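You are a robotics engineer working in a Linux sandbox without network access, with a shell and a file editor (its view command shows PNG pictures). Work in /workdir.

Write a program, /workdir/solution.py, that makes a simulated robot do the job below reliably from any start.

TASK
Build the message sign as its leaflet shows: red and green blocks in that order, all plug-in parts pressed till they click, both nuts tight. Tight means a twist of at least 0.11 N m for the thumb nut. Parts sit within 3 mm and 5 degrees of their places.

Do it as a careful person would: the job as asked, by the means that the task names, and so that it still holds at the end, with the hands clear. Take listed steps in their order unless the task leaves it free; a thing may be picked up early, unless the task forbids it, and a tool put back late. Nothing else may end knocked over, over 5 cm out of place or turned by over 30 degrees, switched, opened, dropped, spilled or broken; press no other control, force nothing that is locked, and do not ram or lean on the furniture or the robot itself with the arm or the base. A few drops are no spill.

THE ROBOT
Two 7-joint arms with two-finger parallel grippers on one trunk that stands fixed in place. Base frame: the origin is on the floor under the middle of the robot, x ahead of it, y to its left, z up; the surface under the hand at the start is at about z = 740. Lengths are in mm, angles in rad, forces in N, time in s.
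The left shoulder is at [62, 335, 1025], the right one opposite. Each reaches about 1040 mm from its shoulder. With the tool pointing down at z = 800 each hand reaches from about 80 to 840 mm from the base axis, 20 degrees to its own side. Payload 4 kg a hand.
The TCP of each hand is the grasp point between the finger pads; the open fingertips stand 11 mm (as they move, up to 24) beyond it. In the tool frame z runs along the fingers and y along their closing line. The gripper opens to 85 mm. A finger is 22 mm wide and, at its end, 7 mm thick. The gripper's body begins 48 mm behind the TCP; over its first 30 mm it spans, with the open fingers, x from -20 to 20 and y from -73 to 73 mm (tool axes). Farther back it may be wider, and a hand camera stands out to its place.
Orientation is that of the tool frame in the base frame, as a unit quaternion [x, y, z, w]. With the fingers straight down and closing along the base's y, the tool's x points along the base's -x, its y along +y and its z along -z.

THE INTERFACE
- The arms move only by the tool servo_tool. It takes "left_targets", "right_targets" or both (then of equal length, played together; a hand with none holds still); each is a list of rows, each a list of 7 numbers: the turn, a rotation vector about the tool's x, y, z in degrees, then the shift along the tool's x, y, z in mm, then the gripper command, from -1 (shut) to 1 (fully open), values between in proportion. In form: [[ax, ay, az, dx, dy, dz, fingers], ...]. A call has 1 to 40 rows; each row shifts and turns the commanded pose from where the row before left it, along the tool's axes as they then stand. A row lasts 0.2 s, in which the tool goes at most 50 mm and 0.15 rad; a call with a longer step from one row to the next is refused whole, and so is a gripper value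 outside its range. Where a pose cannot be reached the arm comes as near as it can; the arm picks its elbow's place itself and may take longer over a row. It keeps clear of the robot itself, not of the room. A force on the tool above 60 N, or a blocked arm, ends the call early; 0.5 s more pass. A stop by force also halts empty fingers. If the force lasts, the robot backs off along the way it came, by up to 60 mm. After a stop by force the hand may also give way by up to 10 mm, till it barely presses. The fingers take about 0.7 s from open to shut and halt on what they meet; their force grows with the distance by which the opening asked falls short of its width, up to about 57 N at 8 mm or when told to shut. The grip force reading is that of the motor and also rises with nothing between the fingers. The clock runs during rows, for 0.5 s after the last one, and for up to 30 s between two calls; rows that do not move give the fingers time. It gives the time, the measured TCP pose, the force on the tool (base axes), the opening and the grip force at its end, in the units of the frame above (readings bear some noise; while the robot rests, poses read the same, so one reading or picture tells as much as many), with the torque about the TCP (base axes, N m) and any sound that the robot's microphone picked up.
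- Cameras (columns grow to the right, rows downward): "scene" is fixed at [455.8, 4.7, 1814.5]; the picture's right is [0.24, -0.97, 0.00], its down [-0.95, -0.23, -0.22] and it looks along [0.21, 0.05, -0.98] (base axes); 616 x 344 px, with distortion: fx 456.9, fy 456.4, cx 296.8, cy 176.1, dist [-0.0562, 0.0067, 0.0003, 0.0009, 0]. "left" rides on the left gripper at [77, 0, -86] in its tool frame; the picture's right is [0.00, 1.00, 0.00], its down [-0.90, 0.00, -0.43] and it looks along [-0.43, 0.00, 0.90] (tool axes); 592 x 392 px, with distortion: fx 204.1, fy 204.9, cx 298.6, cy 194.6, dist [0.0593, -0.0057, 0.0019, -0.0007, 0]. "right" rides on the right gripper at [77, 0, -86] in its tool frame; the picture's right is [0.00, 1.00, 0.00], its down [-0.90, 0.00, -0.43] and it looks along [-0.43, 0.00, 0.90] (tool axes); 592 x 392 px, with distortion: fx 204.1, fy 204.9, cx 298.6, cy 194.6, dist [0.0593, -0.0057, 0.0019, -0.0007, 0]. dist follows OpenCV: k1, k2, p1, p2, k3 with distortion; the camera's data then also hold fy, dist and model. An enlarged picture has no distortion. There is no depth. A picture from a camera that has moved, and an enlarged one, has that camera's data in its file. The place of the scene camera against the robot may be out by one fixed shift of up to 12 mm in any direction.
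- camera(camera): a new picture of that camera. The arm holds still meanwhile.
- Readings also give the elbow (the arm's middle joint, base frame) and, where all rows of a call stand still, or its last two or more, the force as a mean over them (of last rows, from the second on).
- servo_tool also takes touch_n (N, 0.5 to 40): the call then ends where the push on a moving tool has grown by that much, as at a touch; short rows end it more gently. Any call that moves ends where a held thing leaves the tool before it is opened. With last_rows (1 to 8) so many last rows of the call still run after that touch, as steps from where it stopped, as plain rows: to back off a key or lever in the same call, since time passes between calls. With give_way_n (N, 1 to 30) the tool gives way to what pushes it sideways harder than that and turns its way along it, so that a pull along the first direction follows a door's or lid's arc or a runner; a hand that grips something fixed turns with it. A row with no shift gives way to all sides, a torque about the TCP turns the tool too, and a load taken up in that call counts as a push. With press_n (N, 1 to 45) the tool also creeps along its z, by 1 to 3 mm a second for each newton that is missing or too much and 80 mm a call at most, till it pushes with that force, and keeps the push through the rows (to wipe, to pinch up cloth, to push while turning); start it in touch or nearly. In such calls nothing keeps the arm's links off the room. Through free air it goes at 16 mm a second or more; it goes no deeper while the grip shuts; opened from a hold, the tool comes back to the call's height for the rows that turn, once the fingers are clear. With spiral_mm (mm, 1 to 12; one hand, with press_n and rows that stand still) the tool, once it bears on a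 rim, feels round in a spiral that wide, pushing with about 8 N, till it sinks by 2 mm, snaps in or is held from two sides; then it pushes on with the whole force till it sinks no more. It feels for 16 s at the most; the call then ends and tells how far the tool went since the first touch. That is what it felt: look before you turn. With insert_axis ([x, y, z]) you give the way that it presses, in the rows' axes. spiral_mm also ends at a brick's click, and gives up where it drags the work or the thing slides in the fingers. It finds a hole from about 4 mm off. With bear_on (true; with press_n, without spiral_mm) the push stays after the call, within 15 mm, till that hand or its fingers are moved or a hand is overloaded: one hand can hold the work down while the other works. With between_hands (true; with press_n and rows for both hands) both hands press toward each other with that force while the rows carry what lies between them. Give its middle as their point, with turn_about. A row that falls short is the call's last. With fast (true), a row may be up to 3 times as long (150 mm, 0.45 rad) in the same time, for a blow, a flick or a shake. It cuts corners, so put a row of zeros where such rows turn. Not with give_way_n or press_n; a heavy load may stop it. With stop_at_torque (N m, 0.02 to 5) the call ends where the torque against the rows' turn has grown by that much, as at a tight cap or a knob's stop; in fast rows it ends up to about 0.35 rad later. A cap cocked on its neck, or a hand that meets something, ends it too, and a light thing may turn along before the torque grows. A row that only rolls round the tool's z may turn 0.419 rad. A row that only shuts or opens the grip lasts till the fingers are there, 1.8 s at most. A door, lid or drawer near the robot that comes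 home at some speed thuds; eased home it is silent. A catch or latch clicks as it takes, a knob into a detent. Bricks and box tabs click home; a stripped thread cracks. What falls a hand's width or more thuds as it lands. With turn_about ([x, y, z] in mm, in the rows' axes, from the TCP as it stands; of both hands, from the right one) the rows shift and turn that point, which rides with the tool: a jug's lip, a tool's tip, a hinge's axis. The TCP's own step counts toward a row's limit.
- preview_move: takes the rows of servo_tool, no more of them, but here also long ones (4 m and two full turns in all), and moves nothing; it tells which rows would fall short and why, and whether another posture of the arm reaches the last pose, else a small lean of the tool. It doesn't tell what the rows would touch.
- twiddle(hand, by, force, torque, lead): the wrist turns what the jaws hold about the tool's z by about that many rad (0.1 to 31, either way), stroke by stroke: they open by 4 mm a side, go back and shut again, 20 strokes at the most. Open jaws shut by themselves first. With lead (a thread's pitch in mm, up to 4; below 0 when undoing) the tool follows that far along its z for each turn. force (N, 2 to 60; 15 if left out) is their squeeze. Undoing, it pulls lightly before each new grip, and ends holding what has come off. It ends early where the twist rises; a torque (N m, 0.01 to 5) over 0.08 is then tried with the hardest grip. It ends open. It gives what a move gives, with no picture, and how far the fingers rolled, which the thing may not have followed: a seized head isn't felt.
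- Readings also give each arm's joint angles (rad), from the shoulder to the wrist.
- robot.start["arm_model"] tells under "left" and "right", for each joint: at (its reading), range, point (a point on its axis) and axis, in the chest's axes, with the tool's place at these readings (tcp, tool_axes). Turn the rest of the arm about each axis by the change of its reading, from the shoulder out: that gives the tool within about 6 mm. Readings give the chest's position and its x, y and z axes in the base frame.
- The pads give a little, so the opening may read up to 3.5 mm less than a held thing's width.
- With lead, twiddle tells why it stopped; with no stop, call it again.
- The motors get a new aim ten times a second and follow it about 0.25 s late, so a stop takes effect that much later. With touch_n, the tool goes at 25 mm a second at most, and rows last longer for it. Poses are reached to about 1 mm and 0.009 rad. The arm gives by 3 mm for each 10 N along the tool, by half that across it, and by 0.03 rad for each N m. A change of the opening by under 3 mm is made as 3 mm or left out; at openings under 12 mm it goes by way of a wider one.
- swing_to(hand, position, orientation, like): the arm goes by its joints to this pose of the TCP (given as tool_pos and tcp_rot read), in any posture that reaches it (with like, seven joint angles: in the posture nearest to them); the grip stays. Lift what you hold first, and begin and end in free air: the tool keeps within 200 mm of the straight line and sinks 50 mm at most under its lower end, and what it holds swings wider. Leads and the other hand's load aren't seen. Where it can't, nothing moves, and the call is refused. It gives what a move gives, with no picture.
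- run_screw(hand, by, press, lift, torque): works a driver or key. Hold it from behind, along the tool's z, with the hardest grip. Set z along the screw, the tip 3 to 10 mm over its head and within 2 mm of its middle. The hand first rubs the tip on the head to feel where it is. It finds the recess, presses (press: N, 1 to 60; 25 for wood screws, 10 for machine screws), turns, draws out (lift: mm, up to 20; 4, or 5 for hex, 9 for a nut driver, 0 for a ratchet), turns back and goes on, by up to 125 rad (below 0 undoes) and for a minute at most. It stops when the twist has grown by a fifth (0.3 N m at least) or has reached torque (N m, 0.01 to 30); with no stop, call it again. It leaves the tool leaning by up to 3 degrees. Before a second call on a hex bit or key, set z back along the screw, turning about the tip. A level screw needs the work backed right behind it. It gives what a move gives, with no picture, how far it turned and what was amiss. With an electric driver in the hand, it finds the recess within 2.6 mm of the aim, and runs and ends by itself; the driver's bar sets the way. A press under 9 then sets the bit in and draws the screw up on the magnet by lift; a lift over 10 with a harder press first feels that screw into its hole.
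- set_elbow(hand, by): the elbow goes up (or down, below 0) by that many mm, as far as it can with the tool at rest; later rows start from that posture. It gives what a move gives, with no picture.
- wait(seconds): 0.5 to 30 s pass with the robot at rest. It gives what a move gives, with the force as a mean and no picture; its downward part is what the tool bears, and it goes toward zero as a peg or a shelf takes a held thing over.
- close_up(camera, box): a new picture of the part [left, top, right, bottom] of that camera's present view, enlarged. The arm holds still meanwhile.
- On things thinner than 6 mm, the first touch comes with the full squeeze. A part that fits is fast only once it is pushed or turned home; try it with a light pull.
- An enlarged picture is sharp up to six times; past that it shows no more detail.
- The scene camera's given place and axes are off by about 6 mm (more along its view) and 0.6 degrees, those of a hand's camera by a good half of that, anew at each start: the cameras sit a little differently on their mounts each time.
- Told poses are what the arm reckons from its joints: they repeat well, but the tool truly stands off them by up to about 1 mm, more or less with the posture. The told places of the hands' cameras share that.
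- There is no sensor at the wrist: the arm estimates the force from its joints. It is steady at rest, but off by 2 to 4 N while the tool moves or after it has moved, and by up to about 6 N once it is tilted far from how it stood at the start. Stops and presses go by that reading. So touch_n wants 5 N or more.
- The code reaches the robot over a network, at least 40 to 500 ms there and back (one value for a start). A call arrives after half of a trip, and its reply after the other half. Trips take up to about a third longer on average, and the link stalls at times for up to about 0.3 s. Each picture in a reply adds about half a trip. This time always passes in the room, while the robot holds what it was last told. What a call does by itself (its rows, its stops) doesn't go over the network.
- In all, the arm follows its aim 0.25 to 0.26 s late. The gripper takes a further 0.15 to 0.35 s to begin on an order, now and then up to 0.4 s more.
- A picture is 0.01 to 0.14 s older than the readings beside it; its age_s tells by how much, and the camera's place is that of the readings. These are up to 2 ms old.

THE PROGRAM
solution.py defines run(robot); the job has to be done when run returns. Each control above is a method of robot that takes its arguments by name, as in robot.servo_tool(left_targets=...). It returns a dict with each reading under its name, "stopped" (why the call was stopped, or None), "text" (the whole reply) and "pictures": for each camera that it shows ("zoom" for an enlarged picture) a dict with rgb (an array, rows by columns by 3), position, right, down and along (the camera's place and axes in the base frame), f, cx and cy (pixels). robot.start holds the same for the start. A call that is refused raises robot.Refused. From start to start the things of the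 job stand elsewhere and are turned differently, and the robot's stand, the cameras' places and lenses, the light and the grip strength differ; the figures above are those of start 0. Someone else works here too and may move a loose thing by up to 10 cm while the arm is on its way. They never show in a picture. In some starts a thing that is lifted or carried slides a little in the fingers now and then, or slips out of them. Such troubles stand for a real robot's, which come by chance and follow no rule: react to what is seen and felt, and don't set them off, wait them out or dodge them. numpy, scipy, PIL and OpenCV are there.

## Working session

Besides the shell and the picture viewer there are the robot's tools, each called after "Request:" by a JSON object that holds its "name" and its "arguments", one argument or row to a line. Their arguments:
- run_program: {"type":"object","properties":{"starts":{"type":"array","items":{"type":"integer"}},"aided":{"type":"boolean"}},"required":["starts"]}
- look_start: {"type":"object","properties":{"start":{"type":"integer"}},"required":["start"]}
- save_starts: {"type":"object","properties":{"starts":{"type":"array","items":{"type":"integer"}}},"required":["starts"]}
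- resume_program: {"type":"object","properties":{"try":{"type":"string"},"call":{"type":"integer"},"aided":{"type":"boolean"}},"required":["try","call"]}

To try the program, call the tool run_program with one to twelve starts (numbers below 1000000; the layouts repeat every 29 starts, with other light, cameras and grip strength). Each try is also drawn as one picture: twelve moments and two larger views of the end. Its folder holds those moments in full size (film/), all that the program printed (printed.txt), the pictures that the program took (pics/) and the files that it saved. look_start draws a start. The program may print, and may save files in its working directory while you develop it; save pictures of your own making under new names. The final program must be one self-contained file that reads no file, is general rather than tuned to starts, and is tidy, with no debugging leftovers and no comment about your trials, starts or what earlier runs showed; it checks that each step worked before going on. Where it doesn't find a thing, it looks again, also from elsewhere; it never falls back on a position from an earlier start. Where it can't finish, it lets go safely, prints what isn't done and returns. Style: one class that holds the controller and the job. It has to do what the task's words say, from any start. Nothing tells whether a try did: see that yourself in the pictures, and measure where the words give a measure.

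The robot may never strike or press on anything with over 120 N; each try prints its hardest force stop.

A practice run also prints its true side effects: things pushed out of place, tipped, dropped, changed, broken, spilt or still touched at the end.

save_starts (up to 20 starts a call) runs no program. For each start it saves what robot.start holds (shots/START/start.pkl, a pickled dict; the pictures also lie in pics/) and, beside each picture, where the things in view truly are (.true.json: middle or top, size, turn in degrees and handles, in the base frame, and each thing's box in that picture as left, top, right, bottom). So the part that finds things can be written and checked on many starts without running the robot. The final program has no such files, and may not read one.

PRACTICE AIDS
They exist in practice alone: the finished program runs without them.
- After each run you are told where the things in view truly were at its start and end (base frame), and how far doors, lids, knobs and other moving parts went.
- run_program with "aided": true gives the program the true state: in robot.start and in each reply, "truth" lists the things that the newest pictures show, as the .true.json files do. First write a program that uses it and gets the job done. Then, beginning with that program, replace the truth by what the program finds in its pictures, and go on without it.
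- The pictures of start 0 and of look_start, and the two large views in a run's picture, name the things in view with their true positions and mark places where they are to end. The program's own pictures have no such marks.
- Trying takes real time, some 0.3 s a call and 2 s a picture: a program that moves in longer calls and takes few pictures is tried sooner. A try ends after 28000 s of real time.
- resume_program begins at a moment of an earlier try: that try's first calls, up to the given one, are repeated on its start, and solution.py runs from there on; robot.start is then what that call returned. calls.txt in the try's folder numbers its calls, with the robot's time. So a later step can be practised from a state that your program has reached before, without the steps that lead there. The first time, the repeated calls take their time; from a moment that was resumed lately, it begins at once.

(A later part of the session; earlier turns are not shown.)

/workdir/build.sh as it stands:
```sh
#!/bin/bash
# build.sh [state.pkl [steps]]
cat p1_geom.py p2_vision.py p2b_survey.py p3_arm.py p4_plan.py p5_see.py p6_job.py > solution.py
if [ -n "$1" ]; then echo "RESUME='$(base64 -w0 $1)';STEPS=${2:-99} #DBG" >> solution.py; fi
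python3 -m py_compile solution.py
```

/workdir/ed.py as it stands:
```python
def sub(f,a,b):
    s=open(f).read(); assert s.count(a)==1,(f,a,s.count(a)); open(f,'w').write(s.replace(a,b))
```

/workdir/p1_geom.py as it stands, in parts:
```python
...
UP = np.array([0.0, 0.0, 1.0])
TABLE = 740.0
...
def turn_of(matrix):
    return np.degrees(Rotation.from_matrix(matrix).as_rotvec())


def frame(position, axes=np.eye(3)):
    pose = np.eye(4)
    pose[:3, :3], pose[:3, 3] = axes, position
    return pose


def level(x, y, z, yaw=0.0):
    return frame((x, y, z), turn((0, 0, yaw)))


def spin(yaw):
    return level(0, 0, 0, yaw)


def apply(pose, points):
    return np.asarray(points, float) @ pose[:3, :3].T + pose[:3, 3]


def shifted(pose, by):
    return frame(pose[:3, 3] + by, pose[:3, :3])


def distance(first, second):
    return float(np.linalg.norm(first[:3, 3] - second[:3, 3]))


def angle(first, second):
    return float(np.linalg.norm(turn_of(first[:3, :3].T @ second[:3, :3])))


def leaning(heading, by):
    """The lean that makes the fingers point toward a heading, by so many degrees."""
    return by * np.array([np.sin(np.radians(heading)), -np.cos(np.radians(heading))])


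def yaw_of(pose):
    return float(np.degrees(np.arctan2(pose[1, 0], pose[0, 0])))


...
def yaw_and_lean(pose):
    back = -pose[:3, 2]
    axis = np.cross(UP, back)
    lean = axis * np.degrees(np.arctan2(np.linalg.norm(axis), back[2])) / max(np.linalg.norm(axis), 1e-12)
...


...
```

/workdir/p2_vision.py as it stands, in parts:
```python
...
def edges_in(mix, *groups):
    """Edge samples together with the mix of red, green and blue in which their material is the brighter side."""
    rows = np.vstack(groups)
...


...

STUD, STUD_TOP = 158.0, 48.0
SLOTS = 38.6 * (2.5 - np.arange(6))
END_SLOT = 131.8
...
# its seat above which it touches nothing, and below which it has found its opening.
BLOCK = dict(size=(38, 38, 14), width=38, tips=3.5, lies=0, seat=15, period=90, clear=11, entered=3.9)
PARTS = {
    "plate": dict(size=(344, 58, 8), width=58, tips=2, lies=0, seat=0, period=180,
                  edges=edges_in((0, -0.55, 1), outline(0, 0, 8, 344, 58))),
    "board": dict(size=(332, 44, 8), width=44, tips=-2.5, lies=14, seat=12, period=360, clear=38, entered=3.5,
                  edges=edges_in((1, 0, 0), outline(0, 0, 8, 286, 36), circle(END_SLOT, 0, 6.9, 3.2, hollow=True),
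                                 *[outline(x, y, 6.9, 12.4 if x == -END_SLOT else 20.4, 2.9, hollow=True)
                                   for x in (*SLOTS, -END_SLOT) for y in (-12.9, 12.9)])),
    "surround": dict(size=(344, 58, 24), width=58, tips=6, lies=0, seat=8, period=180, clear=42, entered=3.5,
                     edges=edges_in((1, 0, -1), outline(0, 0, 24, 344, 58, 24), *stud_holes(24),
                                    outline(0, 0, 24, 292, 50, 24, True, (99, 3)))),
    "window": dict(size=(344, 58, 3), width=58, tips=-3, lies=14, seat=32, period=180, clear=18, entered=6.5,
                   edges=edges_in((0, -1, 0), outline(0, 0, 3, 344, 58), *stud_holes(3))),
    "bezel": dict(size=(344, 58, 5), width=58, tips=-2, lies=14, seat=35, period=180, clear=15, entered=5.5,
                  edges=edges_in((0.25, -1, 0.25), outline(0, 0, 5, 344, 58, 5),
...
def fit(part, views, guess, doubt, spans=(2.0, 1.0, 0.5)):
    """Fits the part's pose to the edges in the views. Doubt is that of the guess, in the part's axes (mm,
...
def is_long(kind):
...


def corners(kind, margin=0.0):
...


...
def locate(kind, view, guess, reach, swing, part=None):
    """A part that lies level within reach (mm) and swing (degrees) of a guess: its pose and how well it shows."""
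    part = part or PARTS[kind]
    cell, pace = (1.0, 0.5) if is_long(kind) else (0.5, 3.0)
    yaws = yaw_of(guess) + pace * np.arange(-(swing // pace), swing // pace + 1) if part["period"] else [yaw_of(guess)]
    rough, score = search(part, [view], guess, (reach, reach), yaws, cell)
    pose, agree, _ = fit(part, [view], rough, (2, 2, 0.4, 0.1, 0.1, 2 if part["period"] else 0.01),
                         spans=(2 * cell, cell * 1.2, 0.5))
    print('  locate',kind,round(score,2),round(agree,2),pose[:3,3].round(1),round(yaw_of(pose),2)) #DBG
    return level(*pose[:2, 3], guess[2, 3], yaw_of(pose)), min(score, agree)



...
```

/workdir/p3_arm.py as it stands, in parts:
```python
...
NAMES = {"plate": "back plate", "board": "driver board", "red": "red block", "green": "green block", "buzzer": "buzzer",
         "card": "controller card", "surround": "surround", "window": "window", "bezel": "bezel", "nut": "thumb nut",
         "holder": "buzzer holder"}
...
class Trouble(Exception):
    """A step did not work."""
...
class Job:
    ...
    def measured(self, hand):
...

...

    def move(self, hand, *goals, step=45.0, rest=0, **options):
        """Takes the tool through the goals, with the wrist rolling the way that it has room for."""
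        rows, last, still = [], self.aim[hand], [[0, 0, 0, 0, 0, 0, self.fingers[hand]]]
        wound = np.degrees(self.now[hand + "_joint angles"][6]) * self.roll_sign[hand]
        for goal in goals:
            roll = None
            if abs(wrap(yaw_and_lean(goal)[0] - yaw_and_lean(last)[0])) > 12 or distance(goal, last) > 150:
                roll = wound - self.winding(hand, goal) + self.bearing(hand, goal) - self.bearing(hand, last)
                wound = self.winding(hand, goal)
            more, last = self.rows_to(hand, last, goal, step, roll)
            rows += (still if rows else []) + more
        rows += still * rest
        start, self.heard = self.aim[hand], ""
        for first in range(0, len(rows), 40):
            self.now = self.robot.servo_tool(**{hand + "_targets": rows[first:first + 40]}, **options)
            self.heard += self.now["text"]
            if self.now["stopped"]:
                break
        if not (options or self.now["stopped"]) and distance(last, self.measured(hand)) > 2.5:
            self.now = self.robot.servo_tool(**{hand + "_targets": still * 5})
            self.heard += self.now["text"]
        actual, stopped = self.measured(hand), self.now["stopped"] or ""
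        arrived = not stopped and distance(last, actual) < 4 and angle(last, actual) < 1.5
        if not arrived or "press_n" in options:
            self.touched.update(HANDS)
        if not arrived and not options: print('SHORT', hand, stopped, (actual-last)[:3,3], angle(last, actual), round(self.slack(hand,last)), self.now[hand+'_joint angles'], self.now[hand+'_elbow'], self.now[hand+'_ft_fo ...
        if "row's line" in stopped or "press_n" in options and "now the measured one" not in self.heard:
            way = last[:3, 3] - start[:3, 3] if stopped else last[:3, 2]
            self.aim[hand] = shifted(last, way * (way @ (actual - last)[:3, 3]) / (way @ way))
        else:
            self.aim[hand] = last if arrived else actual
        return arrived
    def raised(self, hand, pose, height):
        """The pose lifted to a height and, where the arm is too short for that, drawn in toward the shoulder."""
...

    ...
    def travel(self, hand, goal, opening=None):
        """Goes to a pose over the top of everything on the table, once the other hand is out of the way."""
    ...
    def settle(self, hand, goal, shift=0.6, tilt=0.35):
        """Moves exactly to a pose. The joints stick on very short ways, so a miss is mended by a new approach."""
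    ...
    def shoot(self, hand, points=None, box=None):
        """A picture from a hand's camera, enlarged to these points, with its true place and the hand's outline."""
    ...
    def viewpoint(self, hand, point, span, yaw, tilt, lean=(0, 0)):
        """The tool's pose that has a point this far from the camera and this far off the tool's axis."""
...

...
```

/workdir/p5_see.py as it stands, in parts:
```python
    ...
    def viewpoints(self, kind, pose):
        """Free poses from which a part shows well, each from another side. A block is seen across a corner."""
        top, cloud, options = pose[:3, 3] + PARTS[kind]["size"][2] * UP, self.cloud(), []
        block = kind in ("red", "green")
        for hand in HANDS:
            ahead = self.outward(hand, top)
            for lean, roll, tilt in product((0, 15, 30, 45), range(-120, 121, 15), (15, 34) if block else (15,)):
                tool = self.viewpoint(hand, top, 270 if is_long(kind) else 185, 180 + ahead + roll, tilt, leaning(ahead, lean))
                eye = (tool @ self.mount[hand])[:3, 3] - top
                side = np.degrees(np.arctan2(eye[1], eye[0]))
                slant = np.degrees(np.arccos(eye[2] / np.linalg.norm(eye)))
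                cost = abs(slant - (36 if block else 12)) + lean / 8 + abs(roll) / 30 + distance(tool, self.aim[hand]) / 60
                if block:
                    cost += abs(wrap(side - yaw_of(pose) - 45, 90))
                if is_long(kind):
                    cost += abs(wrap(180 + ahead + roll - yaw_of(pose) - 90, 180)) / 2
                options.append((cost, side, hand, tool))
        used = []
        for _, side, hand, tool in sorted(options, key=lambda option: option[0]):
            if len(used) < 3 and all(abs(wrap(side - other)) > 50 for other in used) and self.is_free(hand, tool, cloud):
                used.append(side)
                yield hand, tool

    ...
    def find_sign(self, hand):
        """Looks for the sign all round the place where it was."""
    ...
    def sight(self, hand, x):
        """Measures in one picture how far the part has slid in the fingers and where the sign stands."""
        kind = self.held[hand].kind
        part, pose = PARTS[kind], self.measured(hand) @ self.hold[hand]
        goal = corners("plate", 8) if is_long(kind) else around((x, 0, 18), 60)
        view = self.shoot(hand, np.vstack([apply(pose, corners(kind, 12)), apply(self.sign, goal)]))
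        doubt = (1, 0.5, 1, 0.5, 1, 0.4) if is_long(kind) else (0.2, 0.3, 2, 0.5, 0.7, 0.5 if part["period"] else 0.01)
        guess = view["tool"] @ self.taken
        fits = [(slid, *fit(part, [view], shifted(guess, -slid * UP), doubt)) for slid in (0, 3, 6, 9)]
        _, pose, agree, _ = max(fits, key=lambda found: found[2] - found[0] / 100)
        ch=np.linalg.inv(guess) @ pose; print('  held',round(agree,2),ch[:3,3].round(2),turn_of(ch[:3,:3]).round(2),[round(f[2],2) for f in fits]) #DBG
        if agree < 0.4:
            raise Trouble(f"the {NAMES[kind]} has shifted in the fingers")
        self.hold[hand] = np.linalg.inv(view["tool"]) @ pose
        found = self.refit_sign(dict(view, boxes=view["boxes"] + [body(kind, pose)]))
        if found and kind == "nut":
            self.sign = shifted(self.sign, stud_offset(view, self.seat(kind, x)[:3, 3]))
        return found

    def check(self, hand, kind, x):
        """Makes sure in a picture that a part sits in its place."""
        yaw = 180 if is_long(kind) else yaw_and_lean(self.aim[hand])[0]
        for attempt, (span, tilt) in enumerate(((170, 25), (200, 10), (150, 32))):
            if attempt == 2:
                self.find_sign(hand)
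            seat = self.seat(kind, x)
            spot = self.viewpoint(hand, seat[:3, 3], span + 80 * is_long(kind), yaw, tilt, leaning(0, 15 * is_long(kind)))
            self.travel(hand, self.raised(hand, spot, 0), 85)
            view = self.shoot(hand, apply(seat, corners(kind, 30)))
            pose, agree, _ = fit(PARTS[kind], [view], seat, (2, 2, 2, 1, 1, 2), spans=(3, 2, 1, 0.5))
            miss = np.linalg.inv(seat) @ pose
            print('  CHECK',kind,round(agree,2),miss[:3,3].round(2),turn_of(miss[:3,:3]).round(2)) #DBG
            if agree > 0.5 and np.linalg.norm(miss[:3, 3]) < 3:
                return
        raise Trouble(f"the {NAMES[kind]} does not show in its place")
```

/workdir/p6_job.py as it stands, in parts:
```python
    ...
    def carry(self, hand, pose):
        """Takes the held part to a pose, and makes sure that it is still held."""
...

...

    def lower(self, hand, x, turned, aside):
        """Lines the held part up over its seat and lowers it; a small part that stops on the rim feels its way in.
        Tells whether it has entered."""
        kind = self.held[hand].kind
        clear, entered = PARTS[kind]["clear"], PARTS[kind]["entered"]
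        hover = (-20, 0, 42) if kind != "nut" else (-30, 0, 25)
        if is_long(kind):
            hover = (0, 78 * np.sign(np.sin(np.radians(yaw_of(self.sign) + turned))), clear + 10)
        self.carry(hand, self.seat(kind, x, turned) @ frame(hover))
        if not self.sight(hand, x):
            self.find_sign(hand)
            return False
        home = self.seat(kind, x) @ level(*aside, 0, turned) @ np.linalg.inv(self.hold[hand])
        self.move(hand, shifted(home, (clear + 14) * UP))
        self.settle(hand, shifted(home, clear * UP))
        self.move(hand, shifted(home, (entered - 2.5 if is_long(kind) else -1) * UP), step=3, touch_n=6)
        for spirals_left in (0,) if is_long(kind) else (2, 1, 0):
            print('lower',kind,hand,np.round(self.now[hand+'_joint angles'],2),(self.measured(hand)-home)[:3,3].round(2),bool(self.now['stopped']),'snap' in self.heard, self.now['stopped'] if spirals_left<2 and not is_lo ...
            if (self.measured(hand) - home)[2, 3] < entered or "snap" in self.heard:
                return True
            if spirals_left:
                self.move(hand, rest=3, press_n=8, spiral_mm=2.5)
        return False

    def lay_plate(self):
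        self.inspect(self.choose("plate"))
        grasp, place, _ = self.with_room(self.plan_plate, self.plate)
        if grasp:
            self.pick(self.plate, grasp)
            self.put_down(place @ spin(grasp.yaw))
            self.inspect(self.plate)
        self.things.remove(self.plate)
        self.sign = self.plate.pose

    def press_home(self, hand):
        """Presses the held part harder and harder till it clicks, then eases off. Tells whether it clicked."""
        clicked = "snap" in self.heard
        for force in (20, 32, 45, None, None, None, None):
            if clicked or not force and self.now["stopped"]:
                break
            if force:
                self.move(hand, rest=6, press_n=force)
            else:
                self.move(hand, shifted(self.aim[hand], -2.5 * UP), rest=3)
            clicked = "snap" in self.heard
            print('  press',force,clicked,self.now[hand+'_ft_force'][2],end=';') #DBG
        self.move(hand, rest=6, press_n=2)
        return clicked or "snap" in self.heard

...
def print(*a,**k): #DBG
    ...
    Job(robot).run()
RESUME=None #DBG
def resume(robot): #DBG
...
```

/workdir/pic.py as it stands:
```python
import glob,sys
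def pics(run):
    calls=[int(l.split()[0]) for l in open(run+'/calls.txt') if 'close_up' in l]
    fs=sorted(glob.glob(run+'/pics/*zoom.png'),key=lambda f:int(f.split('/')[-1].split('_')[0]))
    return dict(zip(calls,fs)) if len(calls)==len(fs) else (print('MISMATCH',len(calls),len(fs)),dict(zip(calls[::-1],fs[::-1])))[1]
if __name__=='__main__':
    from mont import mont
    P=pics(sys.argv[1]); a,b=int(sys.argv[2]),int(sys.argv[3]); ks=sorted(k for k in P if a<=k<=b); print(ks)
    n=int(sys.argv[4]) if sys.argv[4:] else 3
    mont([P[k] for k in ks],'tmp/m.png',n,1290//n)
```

```bash
cd /workdir && grep -A75 "== step surround" runs/034_start76/log.txt | tail -16 | cut -c1-150; echo; grep -B12 -A3 "SHORT right" runs/034_start77/log.txt | cut -c1-200 | tail -9; echo; grep -A14 "shifted in the" runs/034_start78/log.txt | cut -c1-200; echo; for s in 63 64 67 69 71 74 75 76 77 78 60 62; do echo -n "$s: "; grep -o "press [0-9None]* True [0-9.]*" runs/034_start$s/log.txt | awk '{printf "%s(%d) ",$2,$4}'; echo; done; python3 pic.py runs/034_start67 356 372 3
```

```text
lower bezel right [ 0.51  1.05 -0.05  0.95  0.05  1.14 -2.18] [1.45 1.49 4.35] False False 
  CHECK bezel 0.85 [ 1.59 -3.29 -0.81] [-0.05  0.01 -1.4 ]
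  CHECK bezel 0.43 [ 1.11 -2.1  -0.52] [ 0.02 -0.27 -0.88]
  locate surround 0.32 0.37 [626.9  68.4 748. ] 86.85
  sign 0.37 [626.94  68.42 740.  ] 86.85 [1.45 0.21 0.3 ]
  locate surround 0.32 0.37 [626.7  66.3 748. ] 86.83
  sign 0.36 [626.72  66.23 740.  ] 86.83 [1.36 0.21 0.3 ]
  locate surround 0.33 0.4 [626.6  69.5 748. ] 86.81
  sign 0.4 [626.58  69.54 740.  ] 86.81 [1.28 0.2  0.3 ]
Looking again: the sign is not where it was.
stock [('rest', 459, 264, 92), ('rest', 726, -154, 93), ('rest', 732, 256, 90), ('nut', 700, -384, 0), ('nut', 514, -364, 0), ('holder', 640, -221, 0)
Looking again: no bezel is in sight.
stock [('rest', 459, 264, 92), ('rest', 726, -154, 93), ('rest', 732, 256, 90), ('nut', 700, -384, 0), ('nut', 514, -364, 0), ('holder', 639, -221, 0)
Looking again: no bezel is in sight.
stock [('rest', 459, 264, 92), ('rest', 726, -154, 93), ('rest', 732, 256, 90), ('bezel', 796, -71, 90), ('rest', 796, -71, 90), ('nut', 700, -384, 0)
  locate bezel 0.23 0.15 [803.9 -51.8 754. ] 89.51

pick red right 9.7 0 [-0.1  0.4  0.1] None
  taken 1.0 [-0.77 -0.11 -0.09] [ 0.09 -0.44  0.24]
  held 1.0 [0.   0.08 0.02] [ 0.03 -0.05 -0.01] [1.0, 1.0, 0.57, 0.56]
  sign 1.0 [574.   -95.4  739.97] 86.32 [0.09 0.18 0.26]
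lower red right [-0.08  0.92 -0.63  1.53  0.64  0.91  0.74] [ 0.03 -0.28  3.26] True False 
  press 20 False 20.6;  press 32 False 32.2;  press 45 False 44.1;  press None False 48.8;SHORT right  [0.31 0.24 4.7 ] 0.38908173652149286 203 [-0.08, 0.915, -0.625, 1.531, 0.644, 0.906, 0.738] [388.
  press None False 52.7;  press None False 55.9;  press None True 47.2;== step buzzer 132 t 494 call 280
  locate buzzer 0.84 0.97 [ 512.1 -306.7  740.1] -0.0
  locate buzzer 0.84 1.0 [ 512.2 -307.1  740.1] -0.0

Looking again: the red block has shifted in the fingers.
stock [('rest', 479, 176, 90), ('rest', 724, -188, 88), ('rest', 776, 182, 86), ('surround', 439, -291, 96), ('bezel', 724, -191, 88), ('window', 776, 182, 86), ('red', 534, -266, 48), ('red', 574, 21
  locate red 0.77 1.0 [574.4 215.7 740.4] 25.41
  label [0.91 0.33]
  locate red 0.82 1.0 [574.3 216.  740.4] -154.62
pick red left 9.8 0 [ 0.6 -0.4 -0.4] None
  taken 1.0 [ 0.32  0.21 -0.09] [-0.03 -0.01 -0.07]
  held 1.0 [-0.07  0.07 -0.05] [ 0.03  0.05 -0.01] [1.0, 1.0, 0.61, 0.61]
  sign 0.9 [597.83 -29.67 740.03] 96.43 [0.19 0.06 0.26]
   settle [ 0.12 -0.7  -0.18] [0.11 0.09 0.13]
lower red left [ 0.3   1.13 -0.69  1.03  0.67  1.18  0.53] [0.22 0.3  1.32] True False 
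  press 20 False 19.7;  press 32 True 31.1;== step green -19 t 424 call 253
  locate green 0.76 1.0 [ 535.9 -393.5  740.1] 58.35
  label [0.26 1.06]
  locate green 0.82 1.0 [ 536.3 -393.5  739.9] -31.6

63: 32(33) 32(32) 45(46) 32(26) 45(44) 32(31) 32(32) 32(32) 
64: 45(44) 45(44) 32(31) 32(31) 32(31) 32(33) 32(31) 32(33) 
67: 45(44) 45(44) 32(33) 32(32) 32(30) 32(33) 20(19) 32(32) 
69: 45(45) 45(45) 32(32) 45(46) 32(32) 20(19) 32(32) 45(46) 
71: 45(45) 45(44) 32(30) 32(30) None(46) 32(30) 20(20) 32(32) 
74: 45(46) 45(45) 45(45) 32(31) 45(45) 20(18) 32(32) 32(31) 
75: 32(32) 45(43) 20(18) 45(44) 32(31) 32(32) 20(20) 32(32) 
76: 45(45) 32(31) 32(32) 32(32) 45(45) 45(45) 32(31) 45(44) 
77: 32(31) 45(44) 32(31) 45(44) 20(19) None(47) 32(32) 45(45) 
78: 32(32) 45(44) 32(31) 45(45) 32(31) 32(32) 45(43) None(48) 
60: 45(44) 32(31) 20(17) 45(45) 45(44) 32(30) 20(18) 
62: 20(19) 20(20) 45(45) 45(44) 32(33) 32(31) 20(19) 45(44) 
[360, 362, 364, 368]
```

View /workdir/tmp/m.png

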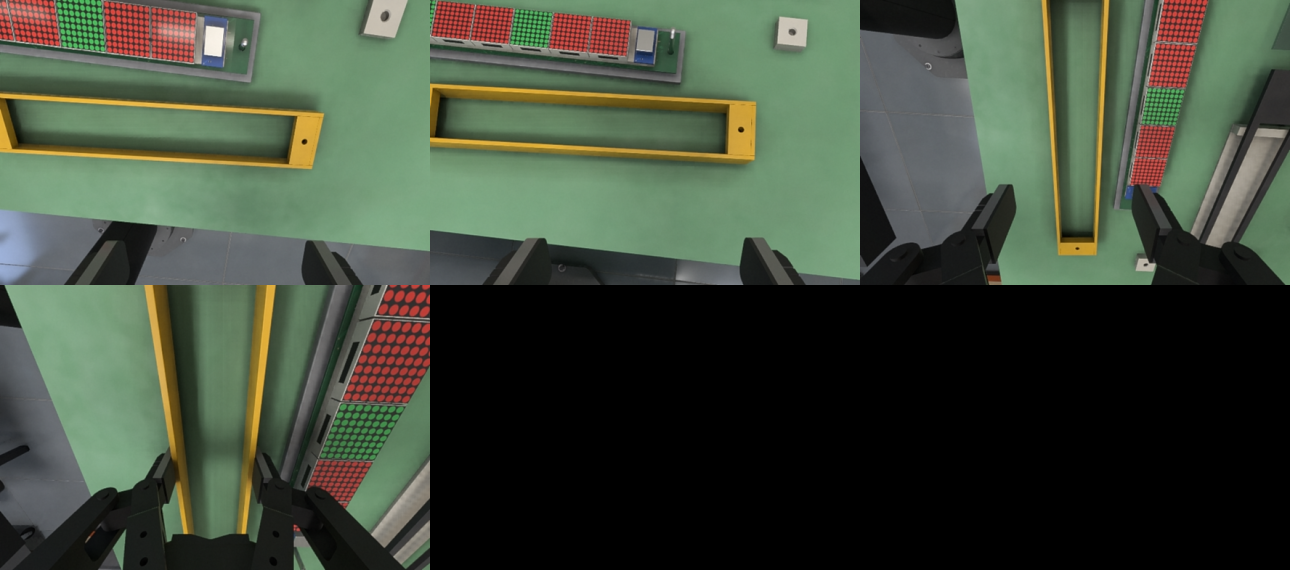

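```bash
cd /workdir && cat > tmp/stat.py <<'E'
import re,glob,sys,collections
L=collections.defaultdict(list)
for f in sorted(sum((glob.glob(f'runs/{p}*/log.txt') for p in sys.argv[1:]),[])):
    t=open(f).read()
    for st in t.split('== step ')[1:]:
        kind=st.split()[0]; kind='block' if kind in('red','green') else kind
        lows=re.findall(r'lower \w+ (\w+) (?:\[[^\]]*\] )?\[([^\]]*)\] (\w+) (\w+)',st)
        pr=re.findall(r'press (\w+) (\w+) ([-\d.]+)',st)
        if lows: L[kind].append((f.split('/')[1],[round(float(l[1].split()[2]),1) for l in lows],len(pr),[l[2][0] for l in lows]))
for k,v in L.items():
    print(k,len(v),'multi',sum(len(x[1])>1 for x in v))
    if k in('block','card','buzzer'):
        b=collections.defaultdict(list)
        for r,h,n,s in v: b[round(h[-1]*2)/2].append(n)
        for h in sorted(b): print('    h',h,dict(collections.Counter(b[h])))
    print('   ',[(r[4:].replace('start',''),h) for r,h,n,s in v if len(h)>1])
    if k in('board','surround','window','bezel'): print('    last',sorted(h[-1] for r,h,n,s in v))
E
python3 tmp/stat.py 031 032 034
```

```text
board 25 multi 2
    [('15', [24.7, 1.2]), ('71', [11.1, 0.4])]
    last [0.1, 0.2, 0.2, 0.3, 0.3, 0.4, 0.4, 0.6, 0.7, 0.7, 0.7, 0.7, 0.7, 0.8, 0.8, 0.8, 0.9, 0.9, 1.0, 1.0, 1.1, 1.1, 1.2, 1.4, 1.4]
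block 150 multi 14
    h 0.5 {2: 7, 1: 2, 3: 5, 0: 1}
    h 1.0 {3: 37, 2: 37, 1: 7, 4: 1}
    h 1.5 {2: 16, 3: 17, 1: 1, 4: 1, 16: 1}
    h 2.5 {0: 1, 2: 1}
    h 3.0 {3: 1}
    h 3.5 {3: 4, 1: 4, 2: 3, 7: 1}
    h 4.0 {5: 1, 1: 1}
    [('33', [4.1, 3.8]), ('53', [4.3, 1.5]), ('54', [4.4, 1.1]), ('55', [7.5, 1.2]), ('60', [4.3, 0.3]), ('62', [8.4, 0.4]), ('62', [8.8, 0.8]), ('63', [4.9, 1.0]), ('63', [4.5, 1.4]), ('63', [4.3, 0.9]), ('74', [4.1, 0.9]), ('74', [4.5, 0.9]), ('76', [4.8, 0.9]), ('78', [3.6, -0.8, 1.3])]
buzzer 25 multi 1
    h 0.0 {0: 1}
    h 0.5 {1: 2}
    h 1.0 {2: 11, 1: 3}
    h 1.5 {1: 3, 2: 2}
    h 2.0 {2: 2}
    h 2.5 {3: 1}
    [('54', [3.8, -0.1])]
card 25 multi 0
    h 4.0 {1: 1, 3: 1, 2: 1}
    h 4.5 {2: 3, 1: 1, 3: 1}
    h 5.0 {3: 4, 2: 5}
    h 5.5 {3: 2, 2: 3, 5: 1}
    h 6.0 {3: 1, 2: 1}
    []
surround 25 multi 10
    [('10', [12.8, 2.1]), ('54', [13.8, 0.2]), ('60', [16.4, 1.6]), ('62', [12.5, 13.4, 1.5]), ('67', [4.1, 4.0, 3.3]), ('69', [7.1, 2.4]), ('71', [14.2, 13.5, 0.5]), ('74', [13.6, 0.9]), ('76', [23.6, 14.3, 13.9, 23.5, 21.5, 2.8]), ('78', [23.9, 13.2, 24.1, 1.3])]
    last [0.2, 0.5, 0.6, 0.7, 0.7, 0.8, 0.9, 0.9, 0.9, 0.9, 1.0, 1.0, 1.0, 1.0, 1.2, 1.3, 1.3, 1.4, 1.5, 1.6, 2.0, 2.1, 2.4, 2.8, 3.3]
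window 24 multi 2
    [('55', [15.4, 5.1]), ('64', [15.8, 3.8])]
    last [3.3, 3.3, 3.4, 3.5, 3.5, 3.6, 3.6, 3.6, 3.7, 3.7, 3.7, 3.8, 3.8, 3.8, 3.8, 3.9, 4.0, 4.0, 4.3, 4.3, 4.8, 4.9, 5.1, 5.8]
bezel 24 multi 2
    [('64', [9.5, 5.2]), ('76', [12.1, 4.3])]
    last [2.1, 2.1, 2.2, 2.4, 2.5, 2.6, 2.6, 2.6, 2.6, 2.8, 2.9, 3.0, 3.0, 3.0, 3.1, 3.2, 3.2, 3.2, 3.3, 3.3, 3.9, 4.3, 4.3, 5.2]
nut 45 multi 13
    [('12', [8.6, 4.8]), ('12', [8.3, 4.5]), ('28', [9.3, 5.1]), ('54', [7.8, 4.8]), ('55', [7.9, 3.5]), ('60', [8.5, 4.6]), ('63', [8.1, 4.2]), ('63', [8.5, 4.9]), ('64', [8.0, 3.9]), ('64', [8.3, 4.1]), ('71', [8.7, 4.9]), ('71', [8.3, 4.5]), ('78', [8.7, 4.9])]
```

```bash
cd /workdir && cat > solution.py <<'E'
import numpy as np
def notes(text): return [l[:220] for l in text.split('\n') if not l.startswith(('left','right','chest','clock'))]
def run(robot):
    print(robot.start['right_tool_pos'])
    r=robot.servo_tool(right_targets=[[0,0,0,-45,0,0,1]]*10); print(r['right_tool_pos'],r['stopped'],notes(r['text']))
    r=robot.servo_tool(right_targets=[[0,0,0,0,0,0,1]]*3); print(r['right_tool_pos'],r['stopped'],notes(r['text']))
    r=robot.servo_tool(right_targets=[[0,0,0,45,0,0,1]]*10); print(r['right_tool_pos'],r['stopped'],notes(r['text']))
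    r=robot.servo_tool(right_targets=[[0,0,8,0,0,0,1]]*10); print(r['right_tcp_rot'],r['right_joint angles'],r['stopped'],notes(r['text']))
    r=robot.servo_tool(right_targets=[[0,0,-8,0,0,0,1]]*10); print(r['right_tcp_rot'],r['right_joint angles'],r['stopped'],notes(r['text']))
E
```

```text
(no output)
```

Request:
{"name": "run_program", "arguments": {
  "starts": [0]
}}

```text
start 0: the program ran to its end; ended at 14 s after 5 calls; force stops 0; side effects: none; picture: runs/035_start0/film.png
truly, at the start (base frame, mm): sign back plate middle [665.0, -13.0, 764.0], turned -83.0 degrees; driver board middle [503.0, 236.0, 758.0], turned -92.0 degrees; sign surround middle [488.0, -163.0, 752.0], turned -90.0 degrees; sign window middle [791.0, 254.0, 755.0], turned -100.0 degrees; sign bezel middle [784.0, -171.0, 756.0], turned -90.0 degrees; green dot matrix block middle [595.0, 409.0, 747.0], turned 109.0 degrees; red dot matrix block middle [676.0, 381.0, 747.0], turned -37.0 degrees; red dot matrix block middle [570.0, -224.0, 747.0], turned -148.0 degrees; green dot matrix block middle [603.0, -322.0, 747.0], turned -35.0 degrees; red dot matrix block middle [600.0, 216.0, 747.0], turned -115.0 degrees; red dot matrix block middle [631.0, 282.0, 747.0], turned -91.0 degrees; controller card middle [543.0, -418.0, 747.0], turned 74.0 degrees; buzzer middle [548.0, -4.0, 748.0], turned 95.0 degrees; thumb nut middle [854.0, -69.0, 747.0], turned 180.0 degrees; thumb nut middle [692.0, -428.0, 747.0], turned -108.0 degrees; parts rest middle [503.0, 236.0, 747.0], turned -92.0 degrees
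truly, at the end (base frame, mm): sign back plate middle [665.0, -13.0, 764.0], turned -83.0 degrees; driver board middle [503.0, 236.0, 758.0], turned -92.0 degrees; sign surround middle [488.0, -163.0, 752.0], turned -90.0 degrees; sign window middle [791.0, 254.0, 755.0], turned -100.0 degrees; sign bezel middle [784.0, -171.0, 756.0], turned -90.0 degrees; green dot matrix block middle [595.0, 409.0, 747.0], turned 109.0 degrees; red dot matrix block middle [676.0, 381.0, 747.0], turned -37.0 degrees; red dot matrix block middle [570.0, -224.0, 747.0], turned -148.0 degrees; green dot matrix block middle [603.0, -322.0, 747.0], turned -35.0 degrees; red dot matrix block middle [600.0, 216.0, 747.0], turned -115.0 degrees; red dot matrix block middle [631.0, 282.0, 747.0], turned -91.0 degrees; controller card middle [543.0, -418.0, 747.0], turned 74.0 degrees; buzzer middle [548.0, -4.0, 748.0], turned 95.0 degrees; thumb nut middle [854.0, -69.0, 747.0], turned 180.0 degrees; thumb nut middle [692.0, -428.0, 747.0], turned -108.0 degrees; parts rest middle [503.0, 236.0, 747.0], turned -92.0 degrees
[450.5, -92.0, 1064.9]
[661.7, -92.5, 1064.8] None []
[661.6, -92.4, 1065.2] None []
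[211.0, -92.6, 1064.9] None []
[0.645, 0.764, -0.002, 0.0] [0.312, -0.049, -0.642, 1.834, -0.03, 1.351, 0.792] None []
[-0.003, 1.0, 0.003, 0.001] [0.391, -0.056, -0.564, 1.843, -0.033, 1.34, 2.199] None []
```

```bash
cd /workdir && ./px - <<'E'
from ed import sub
# move
sub('p3_arm.py','''    def move(self, hand, *goals, step=45.0, rest=0, **options):
        """Takes the tool through the goals, with the wrist rolling the way that it has room for."""''','''    def move(self, hand, *goals, step=45.0, rest=0, in_touch=False, **options):
        """Takes the tool through the goals, with the wrist rolling the way that it has room for. In touch with
        something, the arm gives and may end off its aim."""''')
sub('p3_arm.py','if not (options or self.now["stopped"]) and','if not (options or in_touch or self.now["stopped"]) and')
sub('p3_arm.py','''        arrived = not stopped and distance(last, actual) < 4 and angle(last, actual) < 1.5
        if not arrived or "press_n" in options:''','''        arrived = not stopped and (in_touch or distance(last, actual) < 4 and angle(last, actual) < 1.5)
        if in_touch or not arrived or "press_n" in options:''')
sub('p6_job.py','self.move(hand, shifted(self.aim[hand], -2.5 * UP), rest=3)','self.move(hand, shifted(self.aim[hand], -2.5 * UP), rest=3, in_touch=True)')
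# lower
s=open('p6_job.py').read()
a=s.index('    def lower(self'); b=s.index('    def lay_plate')
s=s[:a]+'''    def lower(self, hand, x, turned, aside):
        """Lines the held part up over its seat and lowers it. Tells whether it has entered."""
        kind = self.held[hand].kind
        clear = PARTS[kind]["clear"]
        hover = (-20, 0, 42) if kind != "nut" else (-30, 0, 25)
        if is_long(kind):
            hover = (0, 78 * np.sign(np.sin(np.radians(yaw_of(self.sign) + turned))), clear + 8)
        self.carry(hand, self.seat(kind, x, turned) @ frame(hover))
        if not self.sight(hand, x):
            self.find_sign(hand)
            return False
        home = self.seat(kind, x) @ level(*aside, 0, turned) @ np.linalg.inv(self.hold[hand])
        home = shifted(home @ self.hold[hand] @ level(*TEST.pop(0)) @ np.linalg.inv(self.hold[hand]),0) if TEST and is_long(kind) else home #DBG
        self.move(hand, shifted(home, (clear + 14) * UP))
        self.settle(hand, shifted(home, clear * UP))
        return self.slide_on(hand, home) if is_long(kind) else self.feel_in(hand, home)

    def slide_on(self, hand, home):
        """Lowers a long part over both studs; an end that lands on its stud's tip is swayed about the other end."""
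        kind = self.held[hand].kind
        entered = PARTS[kind]["entered"]
        for sway in (0.8, 1.6, 0):
            self.move(hand, shifted(home, (entered - 2.5) * UP), step=3, touch_n=6, in_touch=True)
            holes = apply(self.measured(hand) @ self.hold[hand], [(-STUD, 0, 0), (STUD, 0, 0)])
            heights = holes[:, 2] - self.seat(kind, 0)[2, 3]
            print('lower',kind,hand,(self.measured(hand)-home)[:3,3].round(2),bool(self.now['stopped']),False,'ends',heights.round(1),np.round(self.now[hand+'_torque'],2)) #DBG
            if heights.max() < entered + 3.5:
                return True
            if sway:
                pivot, aim = frame(holes[heights.argmin()]), self.aim[hand]
                self.move(hand, *(pivot @ spin(yaw) @ np.linalg.inv(pivot) @ aim for yaw in (sway, -sway, 0)),
                          step=0.5, in_touch=True)
        return False

    def feel_in(self, hand, home):
        """Lowers a small part into its opening; if it stops on the rim, it feels for the opening in a spiral."""
        entered = PARTS[self.held[hand].kind]["entered"]
        self.move(hand, shifted(home, -UP), step=3, touch_n=6)
        for spirals in range(3):
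            if spirals:
                self.move(hand, rest=3, press_n=8, spiral_mm=2.5)
            print('lower',self.held[hand].kind,hand,(self.measured(hand)-home)[:3,3].round(2),bool(self.now['stopped']),'snap' in self.heard, self.now['stopped'] if spirals else '') #DBG
            if (self.measured(hand) - home)[2, 3] < entered + 0.6 * spirals or "snap" in self.heard:
                return True
        return False

'''+s[b:]
s=s.replace("RESUME=None #DBG","RESUME=None;TEST=[] #DBG")
open('p6_job.py','w').write(s)
sub('p2_vision.py','clear=11, entered=3.9)','clear=11, entered=2.8)')
sub('p2_vision.py','clear=38, entered=3.5','clear=42, entered=3.5')
sub('p2_vision.py','clear=42, entered=3.5,\n                     edges=edges_in((1, 0, -1)','clear=36, entered=3.5,\n                     edges=edges_in((1, 0, -1)')
sub('p2_vision.py','clear=18, entered=6.5','clear=22, entered=6.5')
sub('p2_vision.py','clear=15, entered=5.5','clear=19, entered=5.5')
sub('p2_vision.py','''    print('  locate',kind,round(score,2),round(agree,2),pose[:3,3].round(1),round(yaw_of(pose),2)) #DBG
''','''    ends = 1 #DBG
    if is_long(kind):
        across = dict(part, edges=part["edges"][np.abs(part["edges"][:, 3]) > 0.7])
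        ends = fit(across, [view], pose, (0.3, 0.1, 0.1, 0.01, 0.01, 0.01), spans=(1.0,))[1]
        agree = min(agree, 1.6 * ends)
    print('  locate',kind,round(score,2),round(agree,2),'ends',round(ends,2),pose[:3,3].round(1),round(yaw_of(pose),2)) #DBG
''')
sub('p2_vision.py','''its pose and how well it shows."""''','''its pose and how well it shows.
    The sides of a long part match wherever it lies along them, so its ends have to show too."""''')
sub('p5_see.py','''        if agree < 0.4:
            raise Trouble(f"the {NAMES[kind]} has shifted''','''        if agree < (0.75 if kind in BLOCKS else 0.4):
            raise Trouble(f"the {NAMES[kind]} has shifted''')
sub('p2_vision.py','STUD, STUD_TOP = 158.0, 48.0\n','BLOCKS = ("red", "green")\nSTUD, STUD_TOP = 158.0, 48.0\n')
import re
for f in ('p5_see.py','p6_job.py'):
    s=open(f).read().replace('("red", "green")','BLOCKS'); open(f,'w').write(s)
s=open('p5_see.py').read()
a=s.index('    def check(self')
s=s[:a]+'''    def check(self, hand, kind, x):
        """Makes sure in a picture that a part sits in its place. A long part lies level at the height of its seat
        only with both studs through it, and so it also shows where the sign now stands."""
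        yaw = 180 if is_long(kind) else yaw_and_lean(self.aim[hand])[0]
        for attempt, (span, tilt) in enumerate(((170, 25), (200, 10), (150, 32))):
            if attempt and not is_long(kind):
                self.find_sign(hand)
            seat = self.seat(kind, x)
            spot = self.viewpoint(hand, seat[:3, 3], span + 80 * is_long(kind), yaw, tilt, leaning(0, 15 * is_long(kind)))
            self.travel(hand, self.raised(hand, spot, 0), 85)
            view = self.shoot(hand, apply(seat, corners(kind, 30)))
            if attempt and is_long(kind):
                seat = locate(kind, view, seat, 14, 5)[0]
            pose, agree, _ = fit(PARTS[kind], [view], seat, (2, 2, 2, 1, 1, 2), spans=(3, 2, 1, 0.5))
            miss = np.linalg.inv(seat) @ pose
            print('  CHECK',kind,round(agree,2),miss[:3,3].round(2),turn_of(miss[:3,:3]).round(2)) #DBG
            if agree > 0.5 and np.linalg.norm(miss[:3, 3]) < 3:
                if is_long(kind):
                    self.sign = level(*pose[:2, 3], TABLE, yaw_of(pose))
                return
        raise Trouble(f"the {NAMES[kind]} does not show in its place")

'''
open('p5_see.py','w').write(s)
E
grep -h CHECK runs/03[1-4]*/log.txt | awk '{k=$2; n[k]++; if(!(k in m)||$3<m[k])m[k]=$3} END{for(k in n)print k,n[k],m[k]}'; grep -h "CHECK board" runs/034*/log.txt | cut -c1-80; grep "== step [bsw]" runs/034_start76/log.txt | sed 's/.*==//'
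```

```text
surround 26 0.57
window 28 0.47
nut 47 0.75
board 25 0.97
bezel 26 0.43
  CHECK board 0.98 [-0.3   0.29 -0.12] [ 0.43 -0.1  -0.02]
  CHECK board 0.98 [ 0.93 -0.17 -0.33] [ 0.44 -0.05  0.17]
  CHECK board 0.99 [-0.45 -0.02 -0.27] [0.59 0.01 0.02]
  CHECK board 0.98 [ 0.65  0.11 -0.57] [ 0.47 -0.01  0.17]
  CHECK board 0.98 [ 0.49 -0.34 -0.52] [0.43 0.15 0.28]
  CHECK board 0.99 [-0.04 -0.64 -0.14] [ 0.45 -0.08 -0.15]
  CHECK board 0.98 [-0.34  0.34 -0.18] [ 0.45 -0.03  0.15]
  CHECK board 0.97 [ 0.64 -0.4  -0.77] [ 0.49  0.   -0.03]
  CHECK board 1.0 [ 0.77  0.41 -0.82] [ 0.58 -0.07 -0.09]
  CHECK board 0.98 [-0.79  0.09 -0.89] [ 0.48 -0.16 -0.1 ]
  CHECK board 0.99 [ 0.25 -0.97 -0.74] [ 0.49 -0.04  0.23]
  CHECK board 0.98 [ 0.09 -0.08  0.32] [ 0.58 -0.01 -0.23]
 step board 0 t 158 call 64
 step buzzer 132 t 440 call 256
 step surround 0 t 517 call 309
 step window 0 t 681 call 412
 step bezel 0 t 710 call 433
```

```bash
cd /workdir && ./build.sh runs/034_start76/state_309.pkl 3 && echo "TEST=[(0,-1.65,0,0.6),(0,1.65,0,0.6),(0,1.65,0,-0.6)] #DBG" >> solution.py
```

```text
(no output)
```

Request:
{"name": "resume_program", "arguments": {
  "try": "034_start76",
  "call": 309
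}}

```text
start 76: the program ran to its end; ended at 827 s after 156 calls; force stops 0; side effects: none; picture: runs/036_start76/film.png
truly, at the start (base frame, mm): sign back plate middle [611.0, 70.0, 764.0], turned -87.0 degrees; driver board middle [462.0, 264.0, 758.0], turned -89.0 degrees; sign surround middle [493.0, -94.0, 752.0], turned -92.0 degrees; sign window middle [734.0, 259.0, 755.0], turned -90.0 degrees; sign bezel middle [728.0, -149.0, 756.0], turned -87.0 degrees; green dot matrix block middle [574.0, 391.0, 747.0], turned 80.0 degrees; red dot matrix block middle [549.0, 310.0, 747.0], turned 109.0 degrees; red dot matrix block middle [569.0, -338.0, 747.0], turned 168.0 degrees; green dot matrix block middle [577.0, -203.0, 747.0], turned -90.0 degrees; red dot matrix block middle [578.0, 458.0, 747.0], turned -163.0 degrees; red dot matrix block middle [614.0, 309.0, 747.0], turned 151.0 degrees; controller card middle [649.0, -300.0, 747.0], turned -64.0 degrees; buzzer middle [424.0, -64.0, 748.0], turned -47.0 degrees; thumb nut middle [514.0, -363.0, 747.0], turned 2.0 degrees; thumb nut middle [700.0, -383.0, 747.0], turned 158.0 degrees; parts rest middle [462.0, 264.0, 747.0], turned -89.0 degrees
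truly, at the end (base frame, mm): sign back plate middle [610.0, 70.0, 764.0], turned -86.0 degrees; driver board middle [610.0, 70.0, 756.0], turned -86.0 degrees; sign surround middle [610.0, 70.0, 760.0], turned -86.0 degrees; sign window middle [734.0, 259.0, 755.0], turned -90.0 degrees; sign bezel middle [728.0, -149.0, 756.0], turned -87.0 degrees; green dot matrix block middle [604.0, 167.0, 762.0], turned -86.0 degrees; red dot matrix block middle [606.0, 128.0, 762.0], turned 94.0 degrees; red dot matrix block middle [614.0, 12.0, 762.0], turned -86.0 degrees; green dot matrix block middle [611.0, 51.0, 762.0], turned -87.0 degrees; red dot matrix block middle [616.0, -27.0, 762.0], turned 94.0 degrees; red dot matrix block middle [609.0, 89.0, 762.0], turned 94.0 degrees; controller card middle [618.0, -62.0, 762.0], turned 94.0 degrees; buzzer middle [602.0, 202.0, 762.0], turned -103.0 degrees; thumb nut middle [514.0, -363.0, 747.0], turned 2.0 degrees; thumb nut middle [700.0, -383.0, 747.0], turned 158.0 degrees; power lead middle [569.0, -475.0, 743.0]
Looking again: the fingers missed the surround.
Looking again: the window is no longer there.
Looking again: the window is no longer there.
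Looking again: the window is no longer there.
Looking again: the window is no longer there.
Stopped: the window is no longer there. Not done: window, bezel.
```

```bash
cd /workdir && cat $(ls -d runs/* | tail -1)/log.txt | grep -v "^stock" | cut -c1-150
```

```text
== step surround 0 t 517 call 0
  locate surround 0.89 1.0 ends 1.0 [492.9 -94.7 739.5] 88.26
  locate surround 0.91 0.79 ends 1.0 [492.9 -94.6 739.6] 88.28
pick surround left 9.7 0 [ 0.3 -0.4 -0.4] None
Looking again: the fingers missed the surround.
  locate surround 0.91 1.0 ends 1.0 [ 464.  -161.4  739.4] 88.26
  locate surround 0.91 0.8 ends 1.0 [ 464.6 -161.7  739.7] 88.13
pick surround left 9.4 0 [-0.4 -0.2 -0.4] None
  taken 1.0 [-1.17  0.05 -0.01] [-0.    0.06 -0.03]
  held 1.0 [ 0.18  0.09 -0.29] [ 0.01  0.29 -0.05] [1.0, 1.0, 0.81, 0.54]
  sign 1.0 [610.33  69.18 740.  ] 93.27 [0.23 0.67 0.29]
   settle [0.89 0.13 0.07] [0.1  0.09 0.02]
   settle [ 0.39 -0.27 -0.03] [ 0.04 -0.32  0.18]
lower surround left [0.59 0.93 7.17] True False ends [10.8  5.8] [-0.35  0.08 -0.24]
lower surround left [0.49 0.93 2.57] False False ends [2.7 2.5] [-0.41  0.26  0.33]
  CHECK surround 0.8 [-0.    2.17 -1.04] [ 1.19 -0.33  0.39]
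== step window 0 t 626 call 61
  locate window 0.76 0.94 ends 0.91 [733.8 258.4 753.5] 89.71
  locate window 0.51 0.39 ends 0.24 [733.4 253.5 753.9] 89.68
Looking again: the window is no longer there.
  locate window 0.77 0.94 ends 0.89 [733.6 258.1 753.6] 89.69
  locate window 0.5 0.35 ends 0.22 [733.8 253.7 754. ] 89.66
Looking again: the window is no longer there.
  locate window 0.75 0.94 ends 0.89 [733.8 258.2 753.5] 89.69
  locate window 0.51 0.44 ends 0.28 [733.8 261.7 753.9] 89.64
Looking again: the window is no longer there.
  locate window 0.76 0.94 ends 0.9 [733.6 257.8 753.5] 89.69
  locate window 0.5 0.44 ends 0.28 [733.8 261.2 753.9] 89.64
Looking again: the window is no longer there.
  locate window 0.76 0.94 ends 0.89 [733.6 258.3 753.6] 89.69
  locate window 0.51 0.36 ends 0.22 [733.9 253.7 753.9] 89.65
Stopped: the window is no longer there. Not done: window, bezel.
```

```bash
cd /workdir && python3 pic.py runs/036_start76 61 72 2
```

```text
MISMATCH 114 52
[]Traceback (most recent call last):
  File "/workdir/pic.py", line 10, in <module>
    mont([P[k] for k in ks],'tmp/m.png',n,1290//n)
    ~~~~^^^^^^^^^^^^^^^^^^^^^^^^^^^^^^^^^^^^^^^^^^
  File "/workdir/mont.py", line 5, in mont
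    H=max(i.shape[0] for i in ims); W=max(i.shape[1] for i in ims)
ValueError: max() iterable argument is empty
```

View /workdir/tmp/m.png

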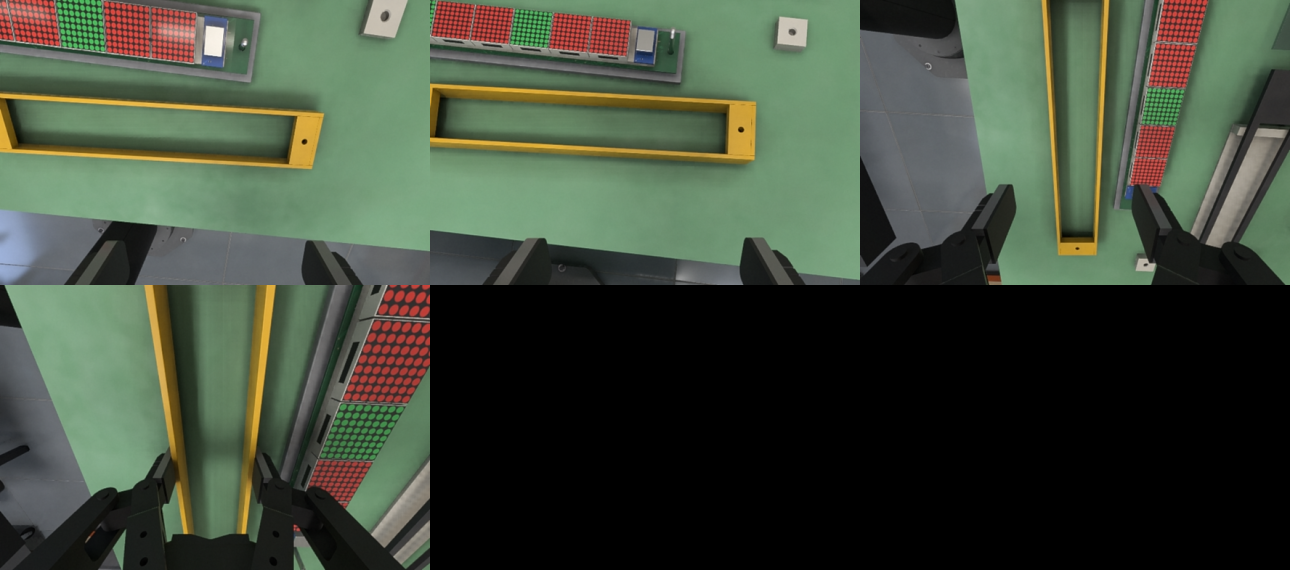

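```bash
cd /workdir && python3 pic.py runs/036_start76 370 378 2
```

```text
MISMATCH 114 52
[370, 372, 374]
```

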